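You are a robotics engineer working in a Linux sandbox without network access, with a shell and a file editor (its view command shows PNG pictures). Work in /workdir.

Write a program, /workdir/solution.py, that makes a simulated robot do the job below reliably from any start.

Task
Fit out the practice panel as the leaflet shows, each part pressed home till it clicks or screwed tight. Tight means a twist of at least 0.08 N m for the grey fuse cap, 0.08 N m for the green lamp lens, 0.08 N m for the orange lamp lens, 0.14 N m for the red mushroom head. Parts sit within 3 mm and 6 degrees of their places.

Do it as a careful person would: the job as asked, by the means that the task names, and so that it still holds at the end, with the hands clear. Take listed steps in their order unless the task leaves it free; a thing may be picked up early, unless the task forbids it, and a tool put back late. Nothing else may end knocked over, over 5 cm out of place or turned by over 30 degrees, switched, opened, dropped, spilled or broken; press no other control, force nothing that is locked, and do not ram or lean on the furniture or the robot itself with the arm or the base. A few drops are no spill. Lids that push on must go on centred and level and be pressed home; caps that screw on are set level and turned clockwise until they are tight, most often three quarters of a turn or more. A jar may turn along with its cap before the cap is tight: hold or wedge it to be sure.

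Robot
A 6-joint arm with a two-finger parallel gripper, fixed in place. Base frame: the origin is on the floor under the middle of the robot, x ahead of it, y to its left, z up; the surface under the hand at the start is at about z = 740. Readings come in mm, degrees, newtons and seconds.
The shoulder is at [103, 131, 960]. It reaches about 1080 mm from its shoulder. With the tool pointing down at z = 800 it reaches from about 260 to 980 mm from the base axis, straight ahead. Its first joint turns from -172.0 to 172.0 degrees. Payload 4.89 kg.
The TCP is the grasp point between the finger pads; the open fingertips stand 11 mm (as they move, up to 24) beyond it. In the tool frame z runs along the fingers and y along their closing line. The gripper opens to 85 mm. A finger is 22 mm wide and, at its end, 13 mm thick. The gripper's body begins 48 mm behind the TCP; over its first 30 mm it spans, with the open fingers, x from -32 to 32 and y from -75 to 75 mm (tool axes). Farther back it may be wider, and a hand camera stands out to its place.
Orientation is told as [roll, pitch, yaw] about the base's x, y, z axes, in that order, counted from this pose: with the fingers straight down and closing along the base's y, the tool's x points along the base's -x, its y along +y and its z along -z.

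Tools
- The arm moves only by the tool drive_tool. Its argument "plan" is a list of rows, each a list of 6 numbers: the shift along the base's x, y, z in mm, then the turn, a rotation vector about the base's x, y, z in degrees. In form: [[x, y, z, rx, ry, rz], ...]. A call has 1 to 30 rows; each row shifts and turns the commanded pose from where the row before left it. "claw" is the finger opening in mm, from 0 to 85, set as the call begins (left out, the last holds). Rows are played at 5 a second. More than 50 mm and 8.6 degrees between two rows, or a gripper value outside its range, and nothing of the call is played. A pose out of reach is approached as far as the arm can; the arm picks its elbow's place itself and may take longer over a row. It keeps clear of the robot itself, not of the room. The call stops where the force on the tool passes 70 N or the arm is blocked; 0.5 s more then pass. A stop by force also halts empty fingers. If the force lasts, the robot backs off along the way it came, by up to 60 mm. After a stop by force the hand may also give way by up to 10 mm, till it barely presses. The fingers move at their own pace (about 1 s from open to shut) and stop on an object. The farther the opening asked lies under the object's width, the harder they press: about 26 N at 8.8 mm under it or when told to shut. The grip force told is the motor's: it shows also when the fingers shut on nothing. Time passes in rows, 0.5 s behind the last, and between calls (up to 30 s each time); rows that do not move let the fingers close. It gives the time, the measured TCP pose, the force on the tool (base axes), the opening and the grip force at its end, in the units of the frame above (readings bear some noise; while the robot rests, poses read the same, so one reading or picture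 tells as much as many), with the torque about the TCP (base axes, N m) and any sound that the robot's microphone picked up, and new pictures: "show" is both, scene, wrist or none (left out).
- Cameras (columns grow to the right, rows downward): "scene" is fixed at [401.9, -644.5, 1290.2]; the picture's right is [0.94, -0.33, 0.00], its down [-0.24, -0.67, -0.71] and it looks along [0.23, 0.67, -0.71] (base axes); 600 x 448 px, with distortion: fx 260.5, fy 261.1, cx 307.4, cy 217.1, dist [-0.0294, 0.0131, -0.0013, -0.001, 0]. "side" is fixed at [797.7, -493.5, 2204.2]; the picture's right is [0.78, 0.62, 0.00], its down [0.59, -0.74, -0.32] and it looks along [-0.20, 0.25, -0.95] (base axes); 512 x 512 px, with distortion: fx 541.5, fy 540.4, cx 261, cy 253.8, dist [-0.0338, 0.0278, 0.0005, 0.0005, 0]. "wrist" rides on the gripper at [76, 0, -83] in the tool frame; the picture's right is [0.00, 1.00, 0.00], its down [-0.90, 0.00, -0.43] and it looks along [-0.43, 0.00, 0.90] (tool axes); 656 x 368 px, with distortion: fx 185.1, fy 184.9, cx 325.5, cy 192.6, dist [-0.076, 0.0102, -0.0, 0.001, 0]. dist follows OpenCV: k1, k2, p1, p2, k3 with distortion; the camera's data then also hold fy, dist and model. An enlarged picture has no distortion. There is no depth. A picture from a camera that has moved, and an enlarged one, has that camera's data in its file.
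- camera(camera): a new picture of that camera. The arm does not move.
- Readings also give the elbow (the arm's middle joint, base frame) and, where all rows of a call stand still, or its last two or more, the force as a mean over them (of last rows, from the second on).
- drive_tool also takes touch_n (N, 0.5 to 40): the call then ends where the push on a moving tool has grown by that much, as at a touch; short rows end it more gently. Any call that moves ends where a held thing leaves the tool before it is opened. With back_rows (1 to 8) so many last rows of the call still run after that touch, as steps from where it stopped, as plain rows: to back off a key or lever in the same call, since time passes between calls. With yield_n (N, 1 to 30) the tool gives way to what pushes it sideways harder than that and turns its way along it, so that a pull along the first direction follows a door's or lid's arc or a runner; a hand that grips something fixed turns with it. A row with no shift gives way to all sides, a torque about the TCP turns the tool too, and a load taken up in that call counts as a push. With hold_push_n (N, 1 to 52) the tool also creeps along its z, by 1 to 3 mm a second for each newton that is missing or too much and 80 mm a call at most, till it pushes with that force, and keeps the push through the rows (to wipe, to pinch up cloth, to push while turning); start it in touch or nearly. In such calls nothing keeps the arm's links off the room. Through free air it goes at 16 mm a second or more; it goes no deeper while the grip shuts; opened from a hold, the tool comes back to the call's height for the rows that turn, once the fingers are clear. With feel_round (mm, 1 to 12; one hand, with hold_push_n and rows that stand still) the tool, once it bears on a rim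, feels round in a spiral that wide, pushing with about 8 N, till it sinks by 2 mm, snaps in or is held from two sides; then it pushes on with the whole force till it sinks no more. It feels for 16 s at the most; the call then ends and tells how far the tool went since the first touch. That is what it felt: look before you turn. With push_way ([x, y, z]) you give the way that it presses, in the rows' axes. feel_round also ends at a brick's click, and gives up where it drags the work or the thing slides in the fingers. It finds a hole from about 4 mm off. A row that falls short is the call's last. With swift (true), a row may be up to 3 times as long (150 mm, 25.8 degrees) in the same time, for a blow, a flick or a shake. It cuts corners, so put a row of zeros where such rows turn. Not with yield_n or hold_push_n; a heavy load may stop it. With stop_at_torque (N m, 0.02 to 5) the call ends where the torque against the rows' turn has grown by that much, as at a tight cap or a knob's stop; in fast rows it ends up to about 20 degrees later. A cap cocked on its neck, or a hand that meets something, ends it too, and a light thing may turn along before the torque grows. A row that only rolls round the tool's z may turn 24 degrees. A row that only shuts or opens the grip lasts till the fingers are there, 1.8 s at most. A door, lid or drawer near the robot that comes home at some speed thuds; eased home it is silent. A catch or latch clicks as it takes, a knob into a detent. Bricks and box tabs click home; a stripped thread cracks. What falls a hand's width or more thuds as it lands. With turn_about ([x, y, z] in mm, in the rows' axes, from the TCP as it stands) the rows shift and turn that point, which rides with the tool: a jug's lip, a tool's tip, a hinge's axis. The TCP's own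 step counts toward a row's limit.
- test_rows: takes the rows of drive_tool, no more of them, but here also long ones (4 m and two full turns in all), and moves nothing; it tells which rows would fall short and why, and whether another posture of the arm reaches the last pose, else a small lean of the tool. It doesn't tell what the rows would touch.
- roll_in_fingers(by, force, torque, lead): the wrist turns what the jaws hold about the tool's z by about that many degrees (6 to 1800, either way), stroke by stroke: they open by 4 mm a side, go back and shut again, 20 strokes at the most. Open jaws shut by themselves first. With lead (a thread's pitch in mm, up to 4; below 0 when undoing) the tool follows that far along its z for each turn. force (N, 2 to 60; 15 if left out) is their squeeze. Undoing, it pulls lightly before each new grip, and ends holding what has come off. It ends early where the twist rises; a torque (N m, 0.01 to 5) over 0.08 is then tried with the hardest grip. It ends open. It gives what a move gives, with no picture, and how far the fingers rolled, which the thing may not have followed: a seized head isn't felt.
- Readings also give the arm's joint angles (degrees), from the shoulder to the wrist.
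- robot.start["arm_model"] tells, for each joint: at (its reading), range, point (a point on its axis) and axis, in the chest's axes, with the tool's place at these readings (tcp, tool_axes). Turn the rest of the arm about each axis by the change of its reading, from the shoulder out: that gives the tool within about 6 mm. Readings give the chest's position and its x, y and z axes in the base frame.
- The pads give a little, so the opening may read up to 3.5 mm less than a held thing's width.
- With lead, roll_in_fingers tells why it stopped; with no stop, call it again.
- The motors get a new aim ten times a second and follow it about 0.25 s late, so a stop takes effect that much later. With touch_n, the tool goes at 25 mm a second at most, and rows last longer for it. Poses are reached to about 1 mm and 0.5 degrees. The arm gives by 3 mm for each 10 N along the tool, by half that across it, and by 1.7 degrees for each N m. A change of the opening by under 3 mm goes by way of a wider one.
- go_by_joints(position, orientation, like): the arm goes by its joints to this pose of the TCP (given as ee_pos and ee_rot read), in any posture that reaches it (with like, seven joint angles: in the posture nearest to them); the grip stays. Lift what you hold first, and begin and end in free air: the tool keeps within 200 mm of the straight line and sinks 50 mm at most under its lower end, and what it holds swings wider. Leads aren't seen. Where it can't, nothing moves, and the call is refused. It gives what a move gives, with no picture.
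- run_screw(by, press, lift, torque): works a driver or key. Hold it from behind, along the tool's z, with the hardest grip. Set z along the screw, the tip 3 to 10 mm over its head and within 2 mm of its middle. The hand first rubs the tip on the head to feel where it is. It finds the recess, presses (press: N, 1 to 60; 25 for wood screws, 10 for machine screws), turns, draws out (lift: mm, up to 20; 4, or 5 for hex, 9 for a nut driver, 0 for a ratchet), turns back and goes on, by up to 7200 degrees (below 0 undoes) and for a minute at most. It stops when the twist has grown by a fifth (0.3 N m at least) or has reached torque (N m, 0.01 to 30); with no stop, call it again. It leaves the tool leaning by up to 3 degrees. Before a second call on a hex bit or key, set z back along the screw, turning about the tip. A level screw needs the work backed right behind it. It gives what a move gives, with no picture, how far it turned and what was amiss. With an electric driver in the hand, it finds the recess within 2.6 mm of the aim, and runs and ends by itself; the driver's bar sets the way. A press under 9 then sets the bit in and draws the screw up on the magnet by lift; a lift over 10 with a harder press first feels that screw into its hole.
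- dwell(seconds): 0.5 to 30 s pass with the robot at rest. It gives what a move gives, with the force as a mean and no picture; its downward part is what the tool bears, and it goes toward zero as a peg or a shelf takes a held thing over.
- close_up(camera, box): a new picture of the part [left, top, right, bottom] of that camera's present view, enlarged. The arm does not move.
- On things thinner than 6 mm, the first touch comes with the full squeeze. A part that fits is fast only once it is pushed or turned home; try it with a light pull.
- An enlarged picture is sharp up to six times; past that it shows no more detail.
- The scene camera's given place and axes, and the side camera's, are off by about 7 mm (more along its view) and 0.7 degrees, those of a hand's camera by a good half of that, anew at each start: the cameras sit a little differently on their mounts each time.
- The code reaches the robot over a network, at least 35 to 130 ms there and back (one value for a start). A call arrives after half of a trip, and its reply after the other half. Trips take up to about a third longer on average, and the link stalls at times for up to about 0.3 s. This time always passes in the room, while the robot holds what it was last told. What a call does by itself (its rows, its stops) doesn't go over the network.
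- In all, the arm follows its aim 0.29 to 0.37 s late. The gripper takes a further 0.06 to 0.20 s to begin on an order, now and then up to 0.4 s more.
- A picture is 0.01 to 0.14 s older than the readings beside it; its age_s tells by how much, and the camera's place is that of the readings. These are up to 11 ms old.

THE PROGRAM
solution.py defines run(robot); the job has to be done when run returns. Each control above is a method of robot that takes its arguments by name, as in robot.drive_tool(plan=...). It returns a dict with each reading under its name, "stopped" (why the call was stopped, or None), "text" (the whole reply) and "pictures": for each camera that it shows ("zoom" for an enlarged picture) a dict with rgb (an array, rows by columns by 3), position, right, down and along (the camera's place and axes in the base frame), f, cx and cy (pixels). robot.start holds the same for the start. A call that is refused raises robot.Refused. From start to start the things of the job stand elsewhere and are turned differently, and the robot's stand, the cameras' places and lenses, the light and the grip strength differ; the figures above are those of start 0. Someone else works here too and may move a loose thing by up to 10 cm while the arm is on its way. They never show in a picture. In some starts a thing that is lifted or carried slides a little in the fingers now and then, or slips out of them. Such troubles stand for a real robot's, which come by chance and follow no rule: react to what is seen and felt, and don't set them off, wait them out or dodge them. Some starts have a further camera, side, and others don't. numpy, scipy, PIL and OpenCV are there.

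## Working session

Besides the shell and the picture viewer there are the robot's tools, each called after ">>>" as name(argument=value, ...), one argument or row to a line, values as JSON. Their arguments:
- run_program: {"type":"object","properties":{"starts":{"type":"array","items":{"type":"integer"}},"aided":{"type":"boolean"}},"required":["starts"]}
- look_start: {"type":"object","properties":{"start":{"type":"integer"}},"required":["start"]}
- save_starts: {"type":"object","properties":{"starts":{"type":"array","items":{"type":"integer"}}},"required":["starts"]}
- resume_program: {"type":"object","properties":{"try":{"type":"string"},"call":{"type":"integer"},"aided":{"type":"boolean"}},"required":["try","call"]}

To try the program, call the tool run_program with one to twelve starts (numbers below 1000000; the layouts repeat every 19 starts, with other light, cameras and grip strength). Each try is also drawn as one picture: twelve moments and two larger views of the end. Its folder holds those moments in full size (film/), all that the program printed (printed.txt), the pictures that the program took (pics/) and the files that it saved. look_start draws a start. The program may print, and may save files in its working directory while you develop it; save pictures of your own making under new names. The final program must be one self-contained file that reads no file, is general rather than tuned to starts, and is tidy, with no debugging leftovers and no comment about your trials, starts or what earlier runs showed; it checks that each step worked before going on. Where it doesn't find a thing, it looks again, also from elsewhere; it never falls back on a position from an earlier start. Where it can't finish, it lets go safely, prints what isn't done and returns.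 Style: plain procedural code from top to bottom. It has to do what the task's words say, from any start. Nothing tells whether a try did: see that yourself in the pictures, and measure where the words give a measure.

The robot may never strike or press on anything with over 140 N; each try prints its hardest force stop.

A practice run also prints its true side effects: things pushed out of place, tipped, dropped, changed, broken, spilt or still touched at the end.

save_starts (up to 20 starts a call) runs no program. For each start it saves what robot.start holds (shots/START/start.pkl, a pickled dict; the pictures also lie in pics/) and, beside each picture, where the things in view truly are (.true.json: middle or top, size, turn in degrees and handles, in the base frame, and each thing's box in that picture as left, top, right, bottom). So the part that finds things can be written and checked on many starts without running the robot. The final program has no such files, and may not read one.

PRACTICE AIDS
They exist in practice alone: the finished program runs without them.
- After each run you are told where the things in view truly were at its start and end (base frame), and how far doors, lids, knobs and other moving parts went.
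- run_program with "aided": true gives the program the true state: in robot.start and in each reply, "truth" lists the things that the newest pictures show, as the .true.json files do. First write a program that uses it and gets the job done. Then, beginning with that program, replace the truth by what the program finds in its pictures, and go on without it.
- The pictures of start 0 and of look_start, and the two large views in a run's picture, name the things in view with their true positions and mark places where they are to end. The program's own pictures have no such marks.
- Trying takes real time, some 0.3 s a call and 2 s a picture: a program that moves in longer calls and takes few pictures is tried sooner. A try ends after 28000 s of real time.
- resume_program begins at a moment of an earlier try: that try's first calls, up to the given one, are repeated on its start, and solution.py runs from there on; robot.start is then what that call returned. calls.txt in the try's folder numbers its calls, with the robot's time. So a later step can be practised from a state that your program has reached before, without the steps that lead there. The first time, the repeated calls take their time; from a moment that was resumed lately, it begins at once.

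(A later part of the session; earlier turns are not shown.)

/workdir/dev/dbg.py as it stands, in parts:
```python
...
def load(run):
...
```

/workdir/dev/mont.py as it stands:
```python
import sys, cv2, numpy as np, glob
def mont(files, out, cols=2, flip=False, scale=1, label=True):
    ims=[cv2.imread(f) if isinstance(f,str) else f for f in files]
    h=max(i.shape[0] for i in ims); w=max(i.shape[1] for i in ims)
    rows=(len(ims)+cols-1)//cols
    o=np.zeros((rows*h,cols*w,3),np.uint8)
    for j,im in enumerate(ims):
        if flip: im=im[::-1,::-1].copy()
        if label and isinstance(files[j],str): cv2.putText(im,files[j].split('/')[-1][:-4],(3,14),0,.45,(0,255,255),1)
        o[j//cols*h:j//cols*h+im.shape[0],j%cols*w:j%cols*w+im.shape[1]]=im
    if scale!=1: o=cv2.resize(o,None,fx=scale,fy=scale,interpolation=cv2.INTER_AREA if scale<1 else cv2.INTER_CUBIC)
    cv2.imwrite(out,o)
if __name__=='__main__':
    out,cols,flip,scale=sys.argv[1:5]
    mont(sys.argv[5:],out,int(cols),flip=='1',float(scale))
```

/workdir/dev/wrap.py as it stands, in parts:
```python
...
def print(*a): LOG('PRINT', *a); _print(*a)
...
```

View /workdir/runs/033_start49/film.png

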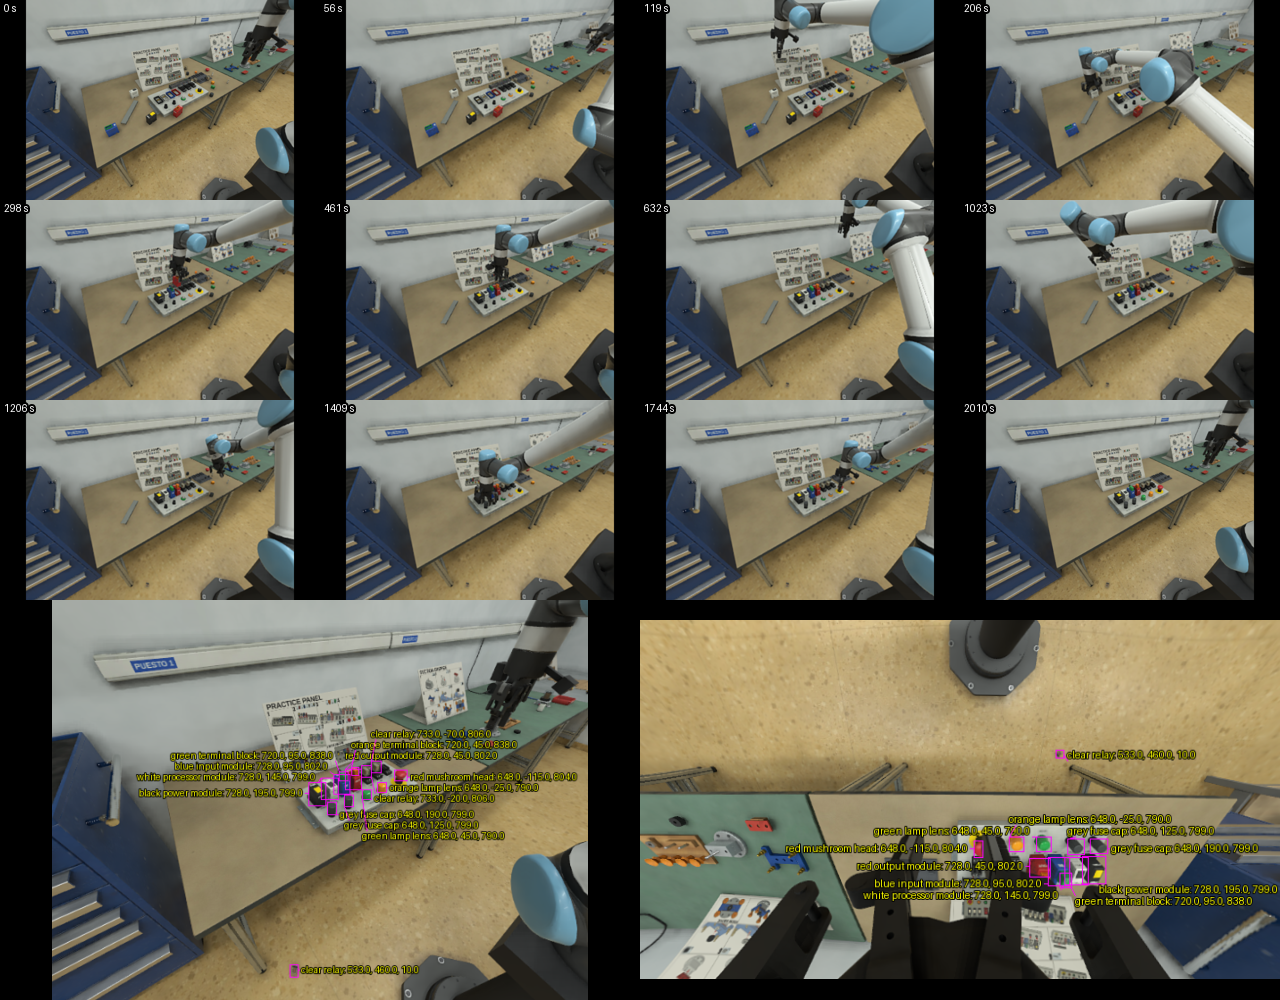

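```bash
cd /workdir; python3 - <<'EOF'
import glob,sys,json,cv2
sys.path.insert(0,'dev')
from mont import mont
r='runs/033_start49'
for n in (278,285,296,298,301,303,305,307,309,311,313,315,317):
    j=json.load(open(f'{r}/pics/{n}_zoom.json')); print(n,j.get('position'),j.get('along'))
F=sorted(glob.glob(r+'/film/*'))
mont([f'{r}/pics/{n}_zoom.png' for n in (278,285,296,298)]+[F[6],F[7]],'/tmp/a.png',2)
r='runs/033_start42'
P=sorted(glob.glob(r+'/pics/*zoom.png'),key=lambda p:int(p.split('/')[-1].split('_')[0]))
n=[i for i,l in enumerate(l for l in open(r+'/calls.txt') if 'close_up' in l) if int(l.split()[0])==170][0]
mont([P[i] for i in (n,n+1,n+2,n+21,n+22,n+23)],'/tmp/b.png',2)
EOF
```

```text
278 [588.7, 340.6, 970.5] [0.088, 0.0264, -0.9958]
285 [650.5, 279.3, 924.3] [-0.1477, 0.4013, -0.904]
296 [501.2, 161.0, 1050.0] [0.8015, 0.1289, -0.5839]
298 [744.0, 80.4, 1041.5] [0.1798, 0.5155, -0.8378]
301 [587.5, -496.9, 1157.9] [0.4821, 0.2019, -0.8525]
303 [589.3, -303.1, 1161.0] [0.4904, -0.2018, -0.8478]
305 [591.7, -80.5, 1160.5] [0.4817, 0.2035, -0.8524]
307 [590.5, 119.0, 1158.4] [0.4912, -0.2038, -0.8469]
309 [592.1, 339.2, 1161.5] [0.4842, 0.2047, -0.8507]
311 [589.8, 536.5, 1160.9] [0.4868, -0.1999, -0.8503]
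313 [779.2, 532.0, 1155.3] [-0.3298, -0.2013, -0.9223]
315 [783.5, 348.8, 1159.2] [0.5255, 0.1868, -0.83]
317 [787.0, 112.3, 1159.2] [0.5263, -0.1882, -0.8292]
```

View /tmp/a.png

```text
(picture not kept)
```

View /tmp/b.png

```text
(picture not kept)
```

```bash
cd /workdir; python3 - <<'EOF'
import glob,sys,json,cv2
sys.path.insert(0,'dev')
from mont import mont
r='runs/033_start44'
P=sorted(glob.glob(r+'/pics/*zoom.png'),key=lambda p:int(p.split('/')[-1].split('_')[0]))
print(len(P)); mont(P[48:-8],'/tmp/a.png',6,scale=0.36)
EOF
```

```text
131
```

View /tmp/a.png

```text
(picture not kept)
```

```bash
cd /workdir; sed -n 92,150p src/7_gripping.py
```

```text
        for pose in itertools.islice(roomy, 4):
            if upright(pose) or shift_grasps(world, thing, pose, DOWN if pose[2, 2] > -0.3 else ON_END):
                return pose
    return None


def slanted_tools(world, base, width, poses):
    """The tool's poses near base that clear the ground at each of the part's poses, as (hold, pose), firmest first."""
    bites = itertools.product((12, 9, 6, 4, 2.5), (0, 3, -3, 6, -6, 8.5, -8.5))
    tools = [(min(bite, 11 - abs(aside)), base @ shift(aside, 0, bite - fingertip(width))) for bite, aside in bites]
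    boxes = hand_boxes(width + 12, width)
    return [(hold, tool) for hold, tool in sorted(tools, key=lambda entry: -entry[0])
            if all(over_ground(world, pose @ tool, boxes) for pose in poses)]


def shift_grasps(world, thing, pose, side, skew=0, endwise=False):
    """The grasps, as (cost, grasp), that take the part at this pose, askew or by its ends, and put it on this side."""
    kind, points, options = thing["kind"], obstacles(world, thing), []
    part, middle = PARTS[kind], apply(pose, MODELS[kind]["middle"])
    askew = inverse(pose) @ shift(*middle) @ turn("z", skew) @ shift(*-middle) @ pose
    leans, places = range(-180, 180, 10), part.get("along", (0,))
    waist = part["waist"] if pose[2, 2] > -0.7 else MODELS[kind]["middle"][2]
    for (spin, width, rank), lean, along in itertools.product(spins(kind), leans, places):
        rest = resting(kind, apply(turn("z", spin), side))
        if endwise:
            width, waist = MODELS[kind]["size"][2], MODELS[kind]["middle"][2]
        base = shift(0, along, waist) @ turn("z", spin) @ turn("x", 90 * endwise) @ turn("y", 180 + lean)
        slants = [angle_between((lie @ base)[:3, 2], -UP) for lie in (pose, rest)]
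        if max(slants) < 68 and not (skew and np.ptp(slants) > 10):
            span = np.ptp(apply(inverse(askew @ base), MODELS[kind]["corners"])[:, 1]) if skew else width
            for hold, tool in slanted_tools(world, base, width, [pose, shift(z=world["bench"]) @ rest])[::2]:
                opening, room = room_to_grip(world, pose @ askew @ tool, span, points)
                if opening:
                    grasp = dict(tool=askew @ tool, grip=inverse(tool), span=span, width=width, opening=opening,
                                 rest=rest)
                    options.append((max(slants) / 8 + abs(along) / 25 + rank - room - hold, grasp))
                if room > 2:
                    break
    return options


def plan_shift(world, thing):
    """A grasp with which a part can be stood on a free spot, or else laid there ready for that; or None."""
    part, tilt = PARTS[thing["kind"]], angle_between(thing["pose"][:3, 2], UP)
    sides = (DOWN, ON_END, UPSIDE_DOWN)[:1 + sum(tilt > least for least in (20, 135))]
    ways = [(side, skew) for skew in ((0,) if "along" in part else (0, 14, -14, 26, -26)) for side in sides]
    if part["turns"] and "along" not in part and 45 < tilt < 135:
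        ways.insert(len(sides), (ON_END, 0, True))
    for way in ways:
        grasps = shift_grasps(world, thing, thing["pose"], *way)
        for _, grasp in sorted(grasps, key=lambda option: option[0])[:6]:
            if plan_set_down(world, thing, grasp["rest"], grasp["grip"], grasp["width"]) is not None:
                return grasp
    return None


def squared(thing):
    """The part's pose without a tilt that is too small to measure; a round part's is spun till its y is level."""
    pose = thing["pose"]
```

```bash
cd /workdir; ls; wc -l src/*.py; cmp solution.py dev/final_a.py && echo same; ls runs | tail -15
```

```text
dev
keep
pics
runs
shots
solution.py
src
src_v19
src_v23
src_v26
start0
   85 src/1_geometry.py
  232 src/2_models.py
  250 src/3_vision.py
  248 src/4_arm.py
  143 src/5_looking.py
  308 src/6_finding.py
  260 src/7_gripping.py
  122 src/8_fitting.py
  124 src/9_run.py
 1772 total
same
031_start13
031_start2
031_start6
032_start36
032_start37
032_start38
032_start39
032_start40
032_start41
033_start42
033_start44
033_start45
033_start46
033_start47
033_start49
```

```bash
cd /workdir; cat src/7_gripping.py
```

```text
# ---------------------------------------------------------------- choosing a grasp
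# A grasp holds the tool's pose in the part's axes ("tool"), the part's pose in the shut hand ("grip"), the width that
# the fingers meet ("span") and close on ("width"), their opening before, and for a part to be put down its "rest".

def spins(kind):
    """The turns about a part's axis at which the fingers can close on it, as (turn, width, rank)."""
    part = PARTS[kind]
    return [(spin + more, width, rank) for rank, (spin, width) in enumerate(part["widths"].items())
            for more in range(0, 360, 180 if part["turns"] else 15)]


def over_ground(world, tool, boxes):
    """Whether the fingers just clear the bench and the rest of the hand does so well."""
    heights = height_over_bench(world, tool, boxes)
    return heights[0] > 0.7 and heights[1:].min() > 5


def failures_at(world, tool):
    """How often a grasp has just failed with the fingers at this pose, either way round."""
    return sum(length((tool - earlier)[:3, 3]) < 2.5 and abs(tool[:3, :3].T @ earlier[:3, :3]).trace() > 2.98
               for earlier in world["tried"])


def room_to_grip(world, tool, width, points):
    """The best opening to come in with at this pose, or None, and a mark of up to 7 for the room that it leaves."""
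    opening, most, ways = None, 1.5, (-tool[:3, 2], unit(UP - tool[:3, 2]))
    if reachable(world, tool):
        for play in (6.0, 3.5):
            boxes = hand_boxes(width + 2 * play, width)
            room = min(clearance(world, tool, boxes, points), play + 2) - 2 * failures_at(world, tool)
            if room > most and over_ground(world, tool, boxes) and can_back_off(world, tool, ways, boxes, points):
                opening, most = width + 2 * play, room
    return opening, most - 8 / most


def best_seat(world, kind, seat, tool, width, points):
    """Of the seat's turns that are all the same to this part, the one with most room, as (room, pose)."""
    boxes = hand_boxes(width + 8, width)
    poses = [seat @ turn("z", yaw) for yaw in range(0, 360, 360 // (PARTS[kind]["turns"] or 24))]
    options = [(min(clearance(world, pose @ tool, boxes, points), 6) - abs(roll_of(world, pose @ tool)) / 1000, pose)
               for pose in poses if reachable(world, pose @ tool)]
    return max(options, key=lambda option: option[0], default=(-100, None))


def upright(pose):
    return angle_between(pose[:3, 2], UP) < 20


def plan_direct(world, thing, seat):
    """The best grasp along the part's axis with which it can also be fitted; None if there is none."""
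    kind, points, options = thing["kind"], obstacles(world, thing), []
    for (spin, width, rank), (place, tips) in itertools.product(spins(kind), enumerate(PARTS[kind]["tips"])):
        tool = turn("z", spin) @ shift(z=tips + fingertip(width)) @ turn("y", 180)
        opening, room = room_to_grip(world, thing["pose"] @ tool, width, points)
        if opening and upright(thing["pose"]):
            cost = 3 * rank + 2 * place - room + abs(roll_of(world, thing["pose"] @ tool)) / 200
            options.append((cost, dict(tool=tool, grip=inverse(tool), span=width, width=width, opening=opening)))
    for _, grasp in sorted(options, key=lambda option: option[0]):
        if best_seat(world, kind, seat, grasp["tool"], grasp["width"], points)[0] > 0.5:
            return grasp
    return None


def free_spots(world, thing):
    """Places in easy reach where nothing stands, the roomy and near ones first."""
    points = obstacles(world, thing)[::3, :2]
    spots = []
    for x, y in itertools.product(range(-200, 1000, 25), range(-800, 1000, 25)):
        spot = np.array([x, y, world["bench"]])
        if 380 < length((spot - world["shoulder"])[:2]) < 830 and inside_area(world, spot[:2], 10):
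            room = np.linalg.norm(points - spot[:2], axis=1).min()
            if room > 35:
                spots.append((length(spot - world["panel"]["pose"][:3, 3]) / 25 - min(room, 100), spot))
    return [spot for _, spot in sorted(spots, key=lambda entry: entry[0])]


def plan_set_down(world, thing, rest, grip, width):
    """A free spot's pose where the part, so gripped, can be put on this rest and later be righted; or None."""
    points, boxes, tool = obstacles(world, thing), laden_boxes(thing["kind"], grip, width + 12), inverse(grip)
    for wanted, spot in itertools.product((20, 6), free_spots(world, thing)[:60:3]):
        options = []
        for yaw in range(0, 360, 20):
            pose = shift(*spot) @ turn("z", yaw) @ rest
            hand = pose @ tool
            ends = apply(pose, MODELS[thing["kind"]]["corners"])
            if inside_area(world, ends[:, :2], -20).all() and reachable(world, hand):
                outward = (hand[:3, 2] - pose[:3, 2]) @ unit((spot - world["shoulder"]) * (1, 1, 0))
                options.append((abs(roll_of(world, hand)) / 180 - outward, pose))
        roomy = (pose for _, pose in sorted(options, key=lambda option: option[0])
                 if clearance(world, pose @ tool, boxes, points) > wanted
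                 and can_back_off(world, pose @ tool, (UP, -(pose @ tool)[:3, 2]), boxes, points))
        for pose in itertools.islice(roomy, 4):
            if upright(pose) or shift_grasps(world, thing, pose, DOWN if pose[2, 2] > -0.3 else ON_END):
                return pose
    return None


def slanted_tools(world, base, width, poses):
    """The tool's poses near base that clear the ground at each of the part's poses, as (hold, pose), firmest first."""
    bites = itertools.product((12, 9, 6, 4, 2.5), (0, 3, -3, 6, -6, 8.5, -8.5))
    tools = [(min(bite, 11 - abs(aside)), base @ shift(aside, 0, bite - fingertip(width))) for bite, aside in bites]
    boxes = hand_boxes(width + 12, width)
    return [(hold, tool) for hold, tool in sorted(tools, key=lambda entry: -entry[0])
            if all(over_ground(world, pose @ tool, boxes) for pose in poses)]


def shift_grasps(world, thing, pose, side, skew=0, endwise=False):
    """The grasps, as (cost, grasp), that take the part at this pose, askew or by its ends, and put it on this side."""
    kind, points, options = thing["kind"], obstacles(world, thing), []
    part, middle = PARTS[kind], apply(pose, MODELS[kind]["middle"])
    askew = inverse(pose) @ shift(*middle) @ turn("z", skew) @ shift(*-middle) @ pose
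    leans, places = range(-180, 180, 10), part.get("along", (0,))
    waist = part["waist"] if pose[2, 2] > -0.7 else MODELS[kind]["middle"][2]
    for (spin, width, rank), lean, along in itertools.product(spins(kind), leans, places):
        rest = resting(kind, apply(turn("z", spin), side))
        if endwise:
            width, waist = MODELS[kind]["size"][2], MODELS[kind]["middle"][2]
        base = shift(0, along, waist) @ turn("z", spin) @ turn("x", 90 * endwise) @ turn("y", 180 + lean)
        slants = [angle_between((lie @ base)[:3, 2], -UP) for lie in (pose, rest)]
        if max(slants) < 68 and not (skew and np.ptp(slants) > 10):
            span = np.ptp(apply(inverse(askew @ base), MODELS[kind]["corners"])[:, 1]) if skew else width
            for hold, tool in slanted_tools(world, base, width, [pose, shift(z=world["bench"]) @ rest])[::2]:
                opening, room = room_to_grip(world, pose @ askew @ tool, span, points)
                if opening:
                    grasp = dict(tool=askew @ tool, grip=inverse(tool), span=span, width=width, opening=opening,
                                 rest=rest)
                    options.append((max(slants) / 8 + abs(along) / 25 + rank - room - hold, grasp))
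                if room > 2:
                    break
    return options


def plan_shift(world, thing):
    """A grasp with which a part can be stood on a free spot, or else laid there ready for that; or None."""
    part, tilt = PARTS[thing["kind"]], angle_between(thing["pose"][:3, 2], UP)
    sides = (DOWN, ON_END, UPSIDE_DOWN)[:1 + sum(tilt > least for least in (20, 135))]
    ways = [(side, skew) for skew in ((0,) if "along" in part else (0, 14, -14, 26, -26)) for side in sides]
    if part["turns"] and "along" not in part and 45 < tilt < 135:
        ways.insert(len(sides), (ON_END, 0, True))
    for way in ways:
        grasps = shift_grasps(world, thing, thing["pose"], *way)
        for _, grasp in sorted(grasps, key=lambda option: option[0])[:6]:
            if plan_set_down(world, thing, grasp["rest"], grasp["grip"], grasp["width"]) is not None:
                return grasp
    return None


def squared(thing):
    """The part's pose without a tilt that is too small to measure; a round part's is spun till its y is level."""
    pose = thing["pose"]
    if not PARTS[thing["kind"]]["turns"]:
        pose = frame(pose[:3, 3], np.array([1.0, 0, 0]) if abs(pose[2, 2]) > 0.99 else -UP, pose[:3, 2])
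    if angle_between(pose[:3, 2], UP) < 3:
        pose = shift(*middle_of(thing)) @ frame((0, 0, 0), pose[:3, 0], UP) @ shift(*-MODELS[thing["kind"]]["middle"])
    return pose


# ---------------------------------------------------------------- picking up and putting down

def lose_track(world, thing, quality, why):
    """Forgets where a part was seen, doubting it the more the worse it was seen, and gives up the present try."""
    world["doubted"].append(dict(thing, doubt=1 - quality))
    thing.update(last_seen=middle_of(thing), pose=None)
    raise RuntimeError(why)


def pick_up(world, thing, grasp):
    """Comes over the part, measures it once more, grips it and lifts it."""
    kind, before = thing["kind"], thing["pose"]
    tool = before @ grasp["tool"]
    world["tried"].append(tool)
    hover = stand_off(world, tool, -tool[:3, 2], hand_boxes(grasp["opening"]), obstacles(world))
    travel(world, hover, claw=grasp["opening"])
    freedom = LEVEL if PARTS[kind]["turns"] or abs(before[2, 2]) < 0.99 else LEVEL[:2]
    quality, pose = measure(world, thing, [close_look(world, kind, before)], freedom)
    if quality < 0.49:
        lose_track(world, thing, quality, "it isn't where it was seen")
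    thing["pose"], tool = pose, pose @ grasp["tool"]
    if length(difference(before, pose)) > 8:
        raise RuntimeError("it lies otherwise than it seemed to")
    glide(world, tool @ shift(z=-length((hover - tool)[:3, 3])))
    if glide(world, tool, touch_n=6) and length((hand_pose(world) - tool)[:3, 3]) > 2.5:
        lose_track(world, thing, quality, "the fingers met something on their way down")
    settle(world, tool)
    reading = drive(world, [STILL] * 2, claw=0)
    if not grasp["width"] - 4 < reading["gripper_width"] < grasp["span"] + 2.5:
        drive(world, [STILL] * 2, claw=grasp["opening"])
        lose_track(world, thing, quality, "the fingers didn't close on it as they should")
    grip = centred(kind, inverse(hand_pose(world)) @ pose, grasp["grip"])
    world["held"] = {"thing": thing, "grip": grip, "width": grasp["width"], "planned": grasp["grip"]}
    world["tried"], thing["pose"] = [], None
    lifted = stand_off(world, hand_pose(world), unit(UP - tool[:3, 2]), moving_boxes(world), obstacles(world))
    glide(world, lifted, step=25)


def centred(kind, grip, planned):
    """Where a part sits in the hand once the closing fingers have squared and centred it."""
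    result = moved(planned, np.array([0, 0, 0, 0, difference(planned, grip)[4], 0]))
    middle = MODELS[kind]["middle"]
    return shift(*(apply(grip, middle) - apply(result, middle)) * (1, 0, 1)) @ result


def best_fit(kind, guesses, view, freedom, screens):
    """The best (quality, pose) that the likeliest of the guesses can be refined to."""
    rough, fine = [coarse(view, 0.6)], [coarse(view, 0.3)]
    guesses = sorted(guesses, key=lambda guess: -fit_quality(kind, guess, rough, screens)[0])
    poses = [refine(kind, guess, rough, freedom, (3,), screens) for guess in guesses[:3]]
    poses = [refine(kind, pose, fine, freedom, (3, 2), screens) for pose in poses]
    return max(((fit_quality(kind, pose, fine, screens)[0], pose) for pose in poses), key=lambda entry: entry[0])


def check_grip(world):
    """Measures how far the held part has slid up or down in the fingers; tells whether it still sits square in them."""
    held, hand, screens = world["held"], hand_pose(world), [world["panel"]]
    kind, pose = held["thing"]["kind"], hand @ held["grip"]
    view = close_look(world, kind, pose)
    slides = [shift(z=z) @ pose for z in (0, *np.arange(-15, 15.1, 1.5))]
    quality, slid = best_fit(kind, slides, view, ANY_WAY[[2]], screens)
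    as_gripped = fit_quality(kind, pose, [coarse(view, 0.3)], screens)[0]
    if quality > max(as_gripped + 0.04, 0.5):
        held["grip"] = inverse(hand) @ slid
    turns = [hand @ shift(x) @ turn("y", tilt) @ inverse(hand) @ slide
             for slide in slides[1::2] for x in (-4, 0, 4) for tilt in range(-24, 25, 8)]
    freedom = np.array([np.r_[hand[:3, 0], 0, 0, 0], np.r_[hand[:3, 2], 0, 0, 0], np.r_[0, 0, 0, hand[:3, 1]]])
    free_quality, turned = best_fit(kind, turns, view, freedom, screens)
    corners = MODELS[kind]["corners"]
    apart = np.linalg.norm(pixel(view, apply(turned, corners)) - pixel(view, apply(slid, corners)), axis=1)
    if free_quality < max(quality, as_gripped, 0.4) + 0.16 or apart.mean() * view["grain"] < 1.3:
        return True
    held["grip"] = inverse(hand) @ turned
    return False


def withdraw(world):
    hand = hand_pose(world)
    glide(world, stand_off(world, hand, -hand[:3, 2], hand_boxes(world["opening"]), obstacles(world)))


def release(world, pose, opening):
    """Lets the held part go where it is, at this pose, and draws the hand back."""
    held = world["held"]
    world["held"], held["thing"]["pose"] = None, pose
    drive(world, [STILL] * 2, claw=opening)
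    withdraw(world)


def set_down(world, rest):
    """Puts the held part down on a free spot, on this rest."""
    held = world["held"]
    pose = plan_set_down(world, held["thing"], rest, held["grip"], held["width"])
    if pose is None:
        raise RuntimeError("there is no room to put it down")
    travel(world, stand_off(world, pose @ inverse(held["grip"]), UP, moving_boxes(world), obstacles(world)))
    check_grip(world)
    tool = pose @ inverse(held["grip"])
    glide(world, shift(z=16) @ tool)
    glide(world, shift(z=-10) @ tool, step=1.5, touch_n=2)
    release(world, shift(*(hand_pose(world) - tool)[:2, 3]) @ pose, world["reading"]["gripper_width"] + 12)
```

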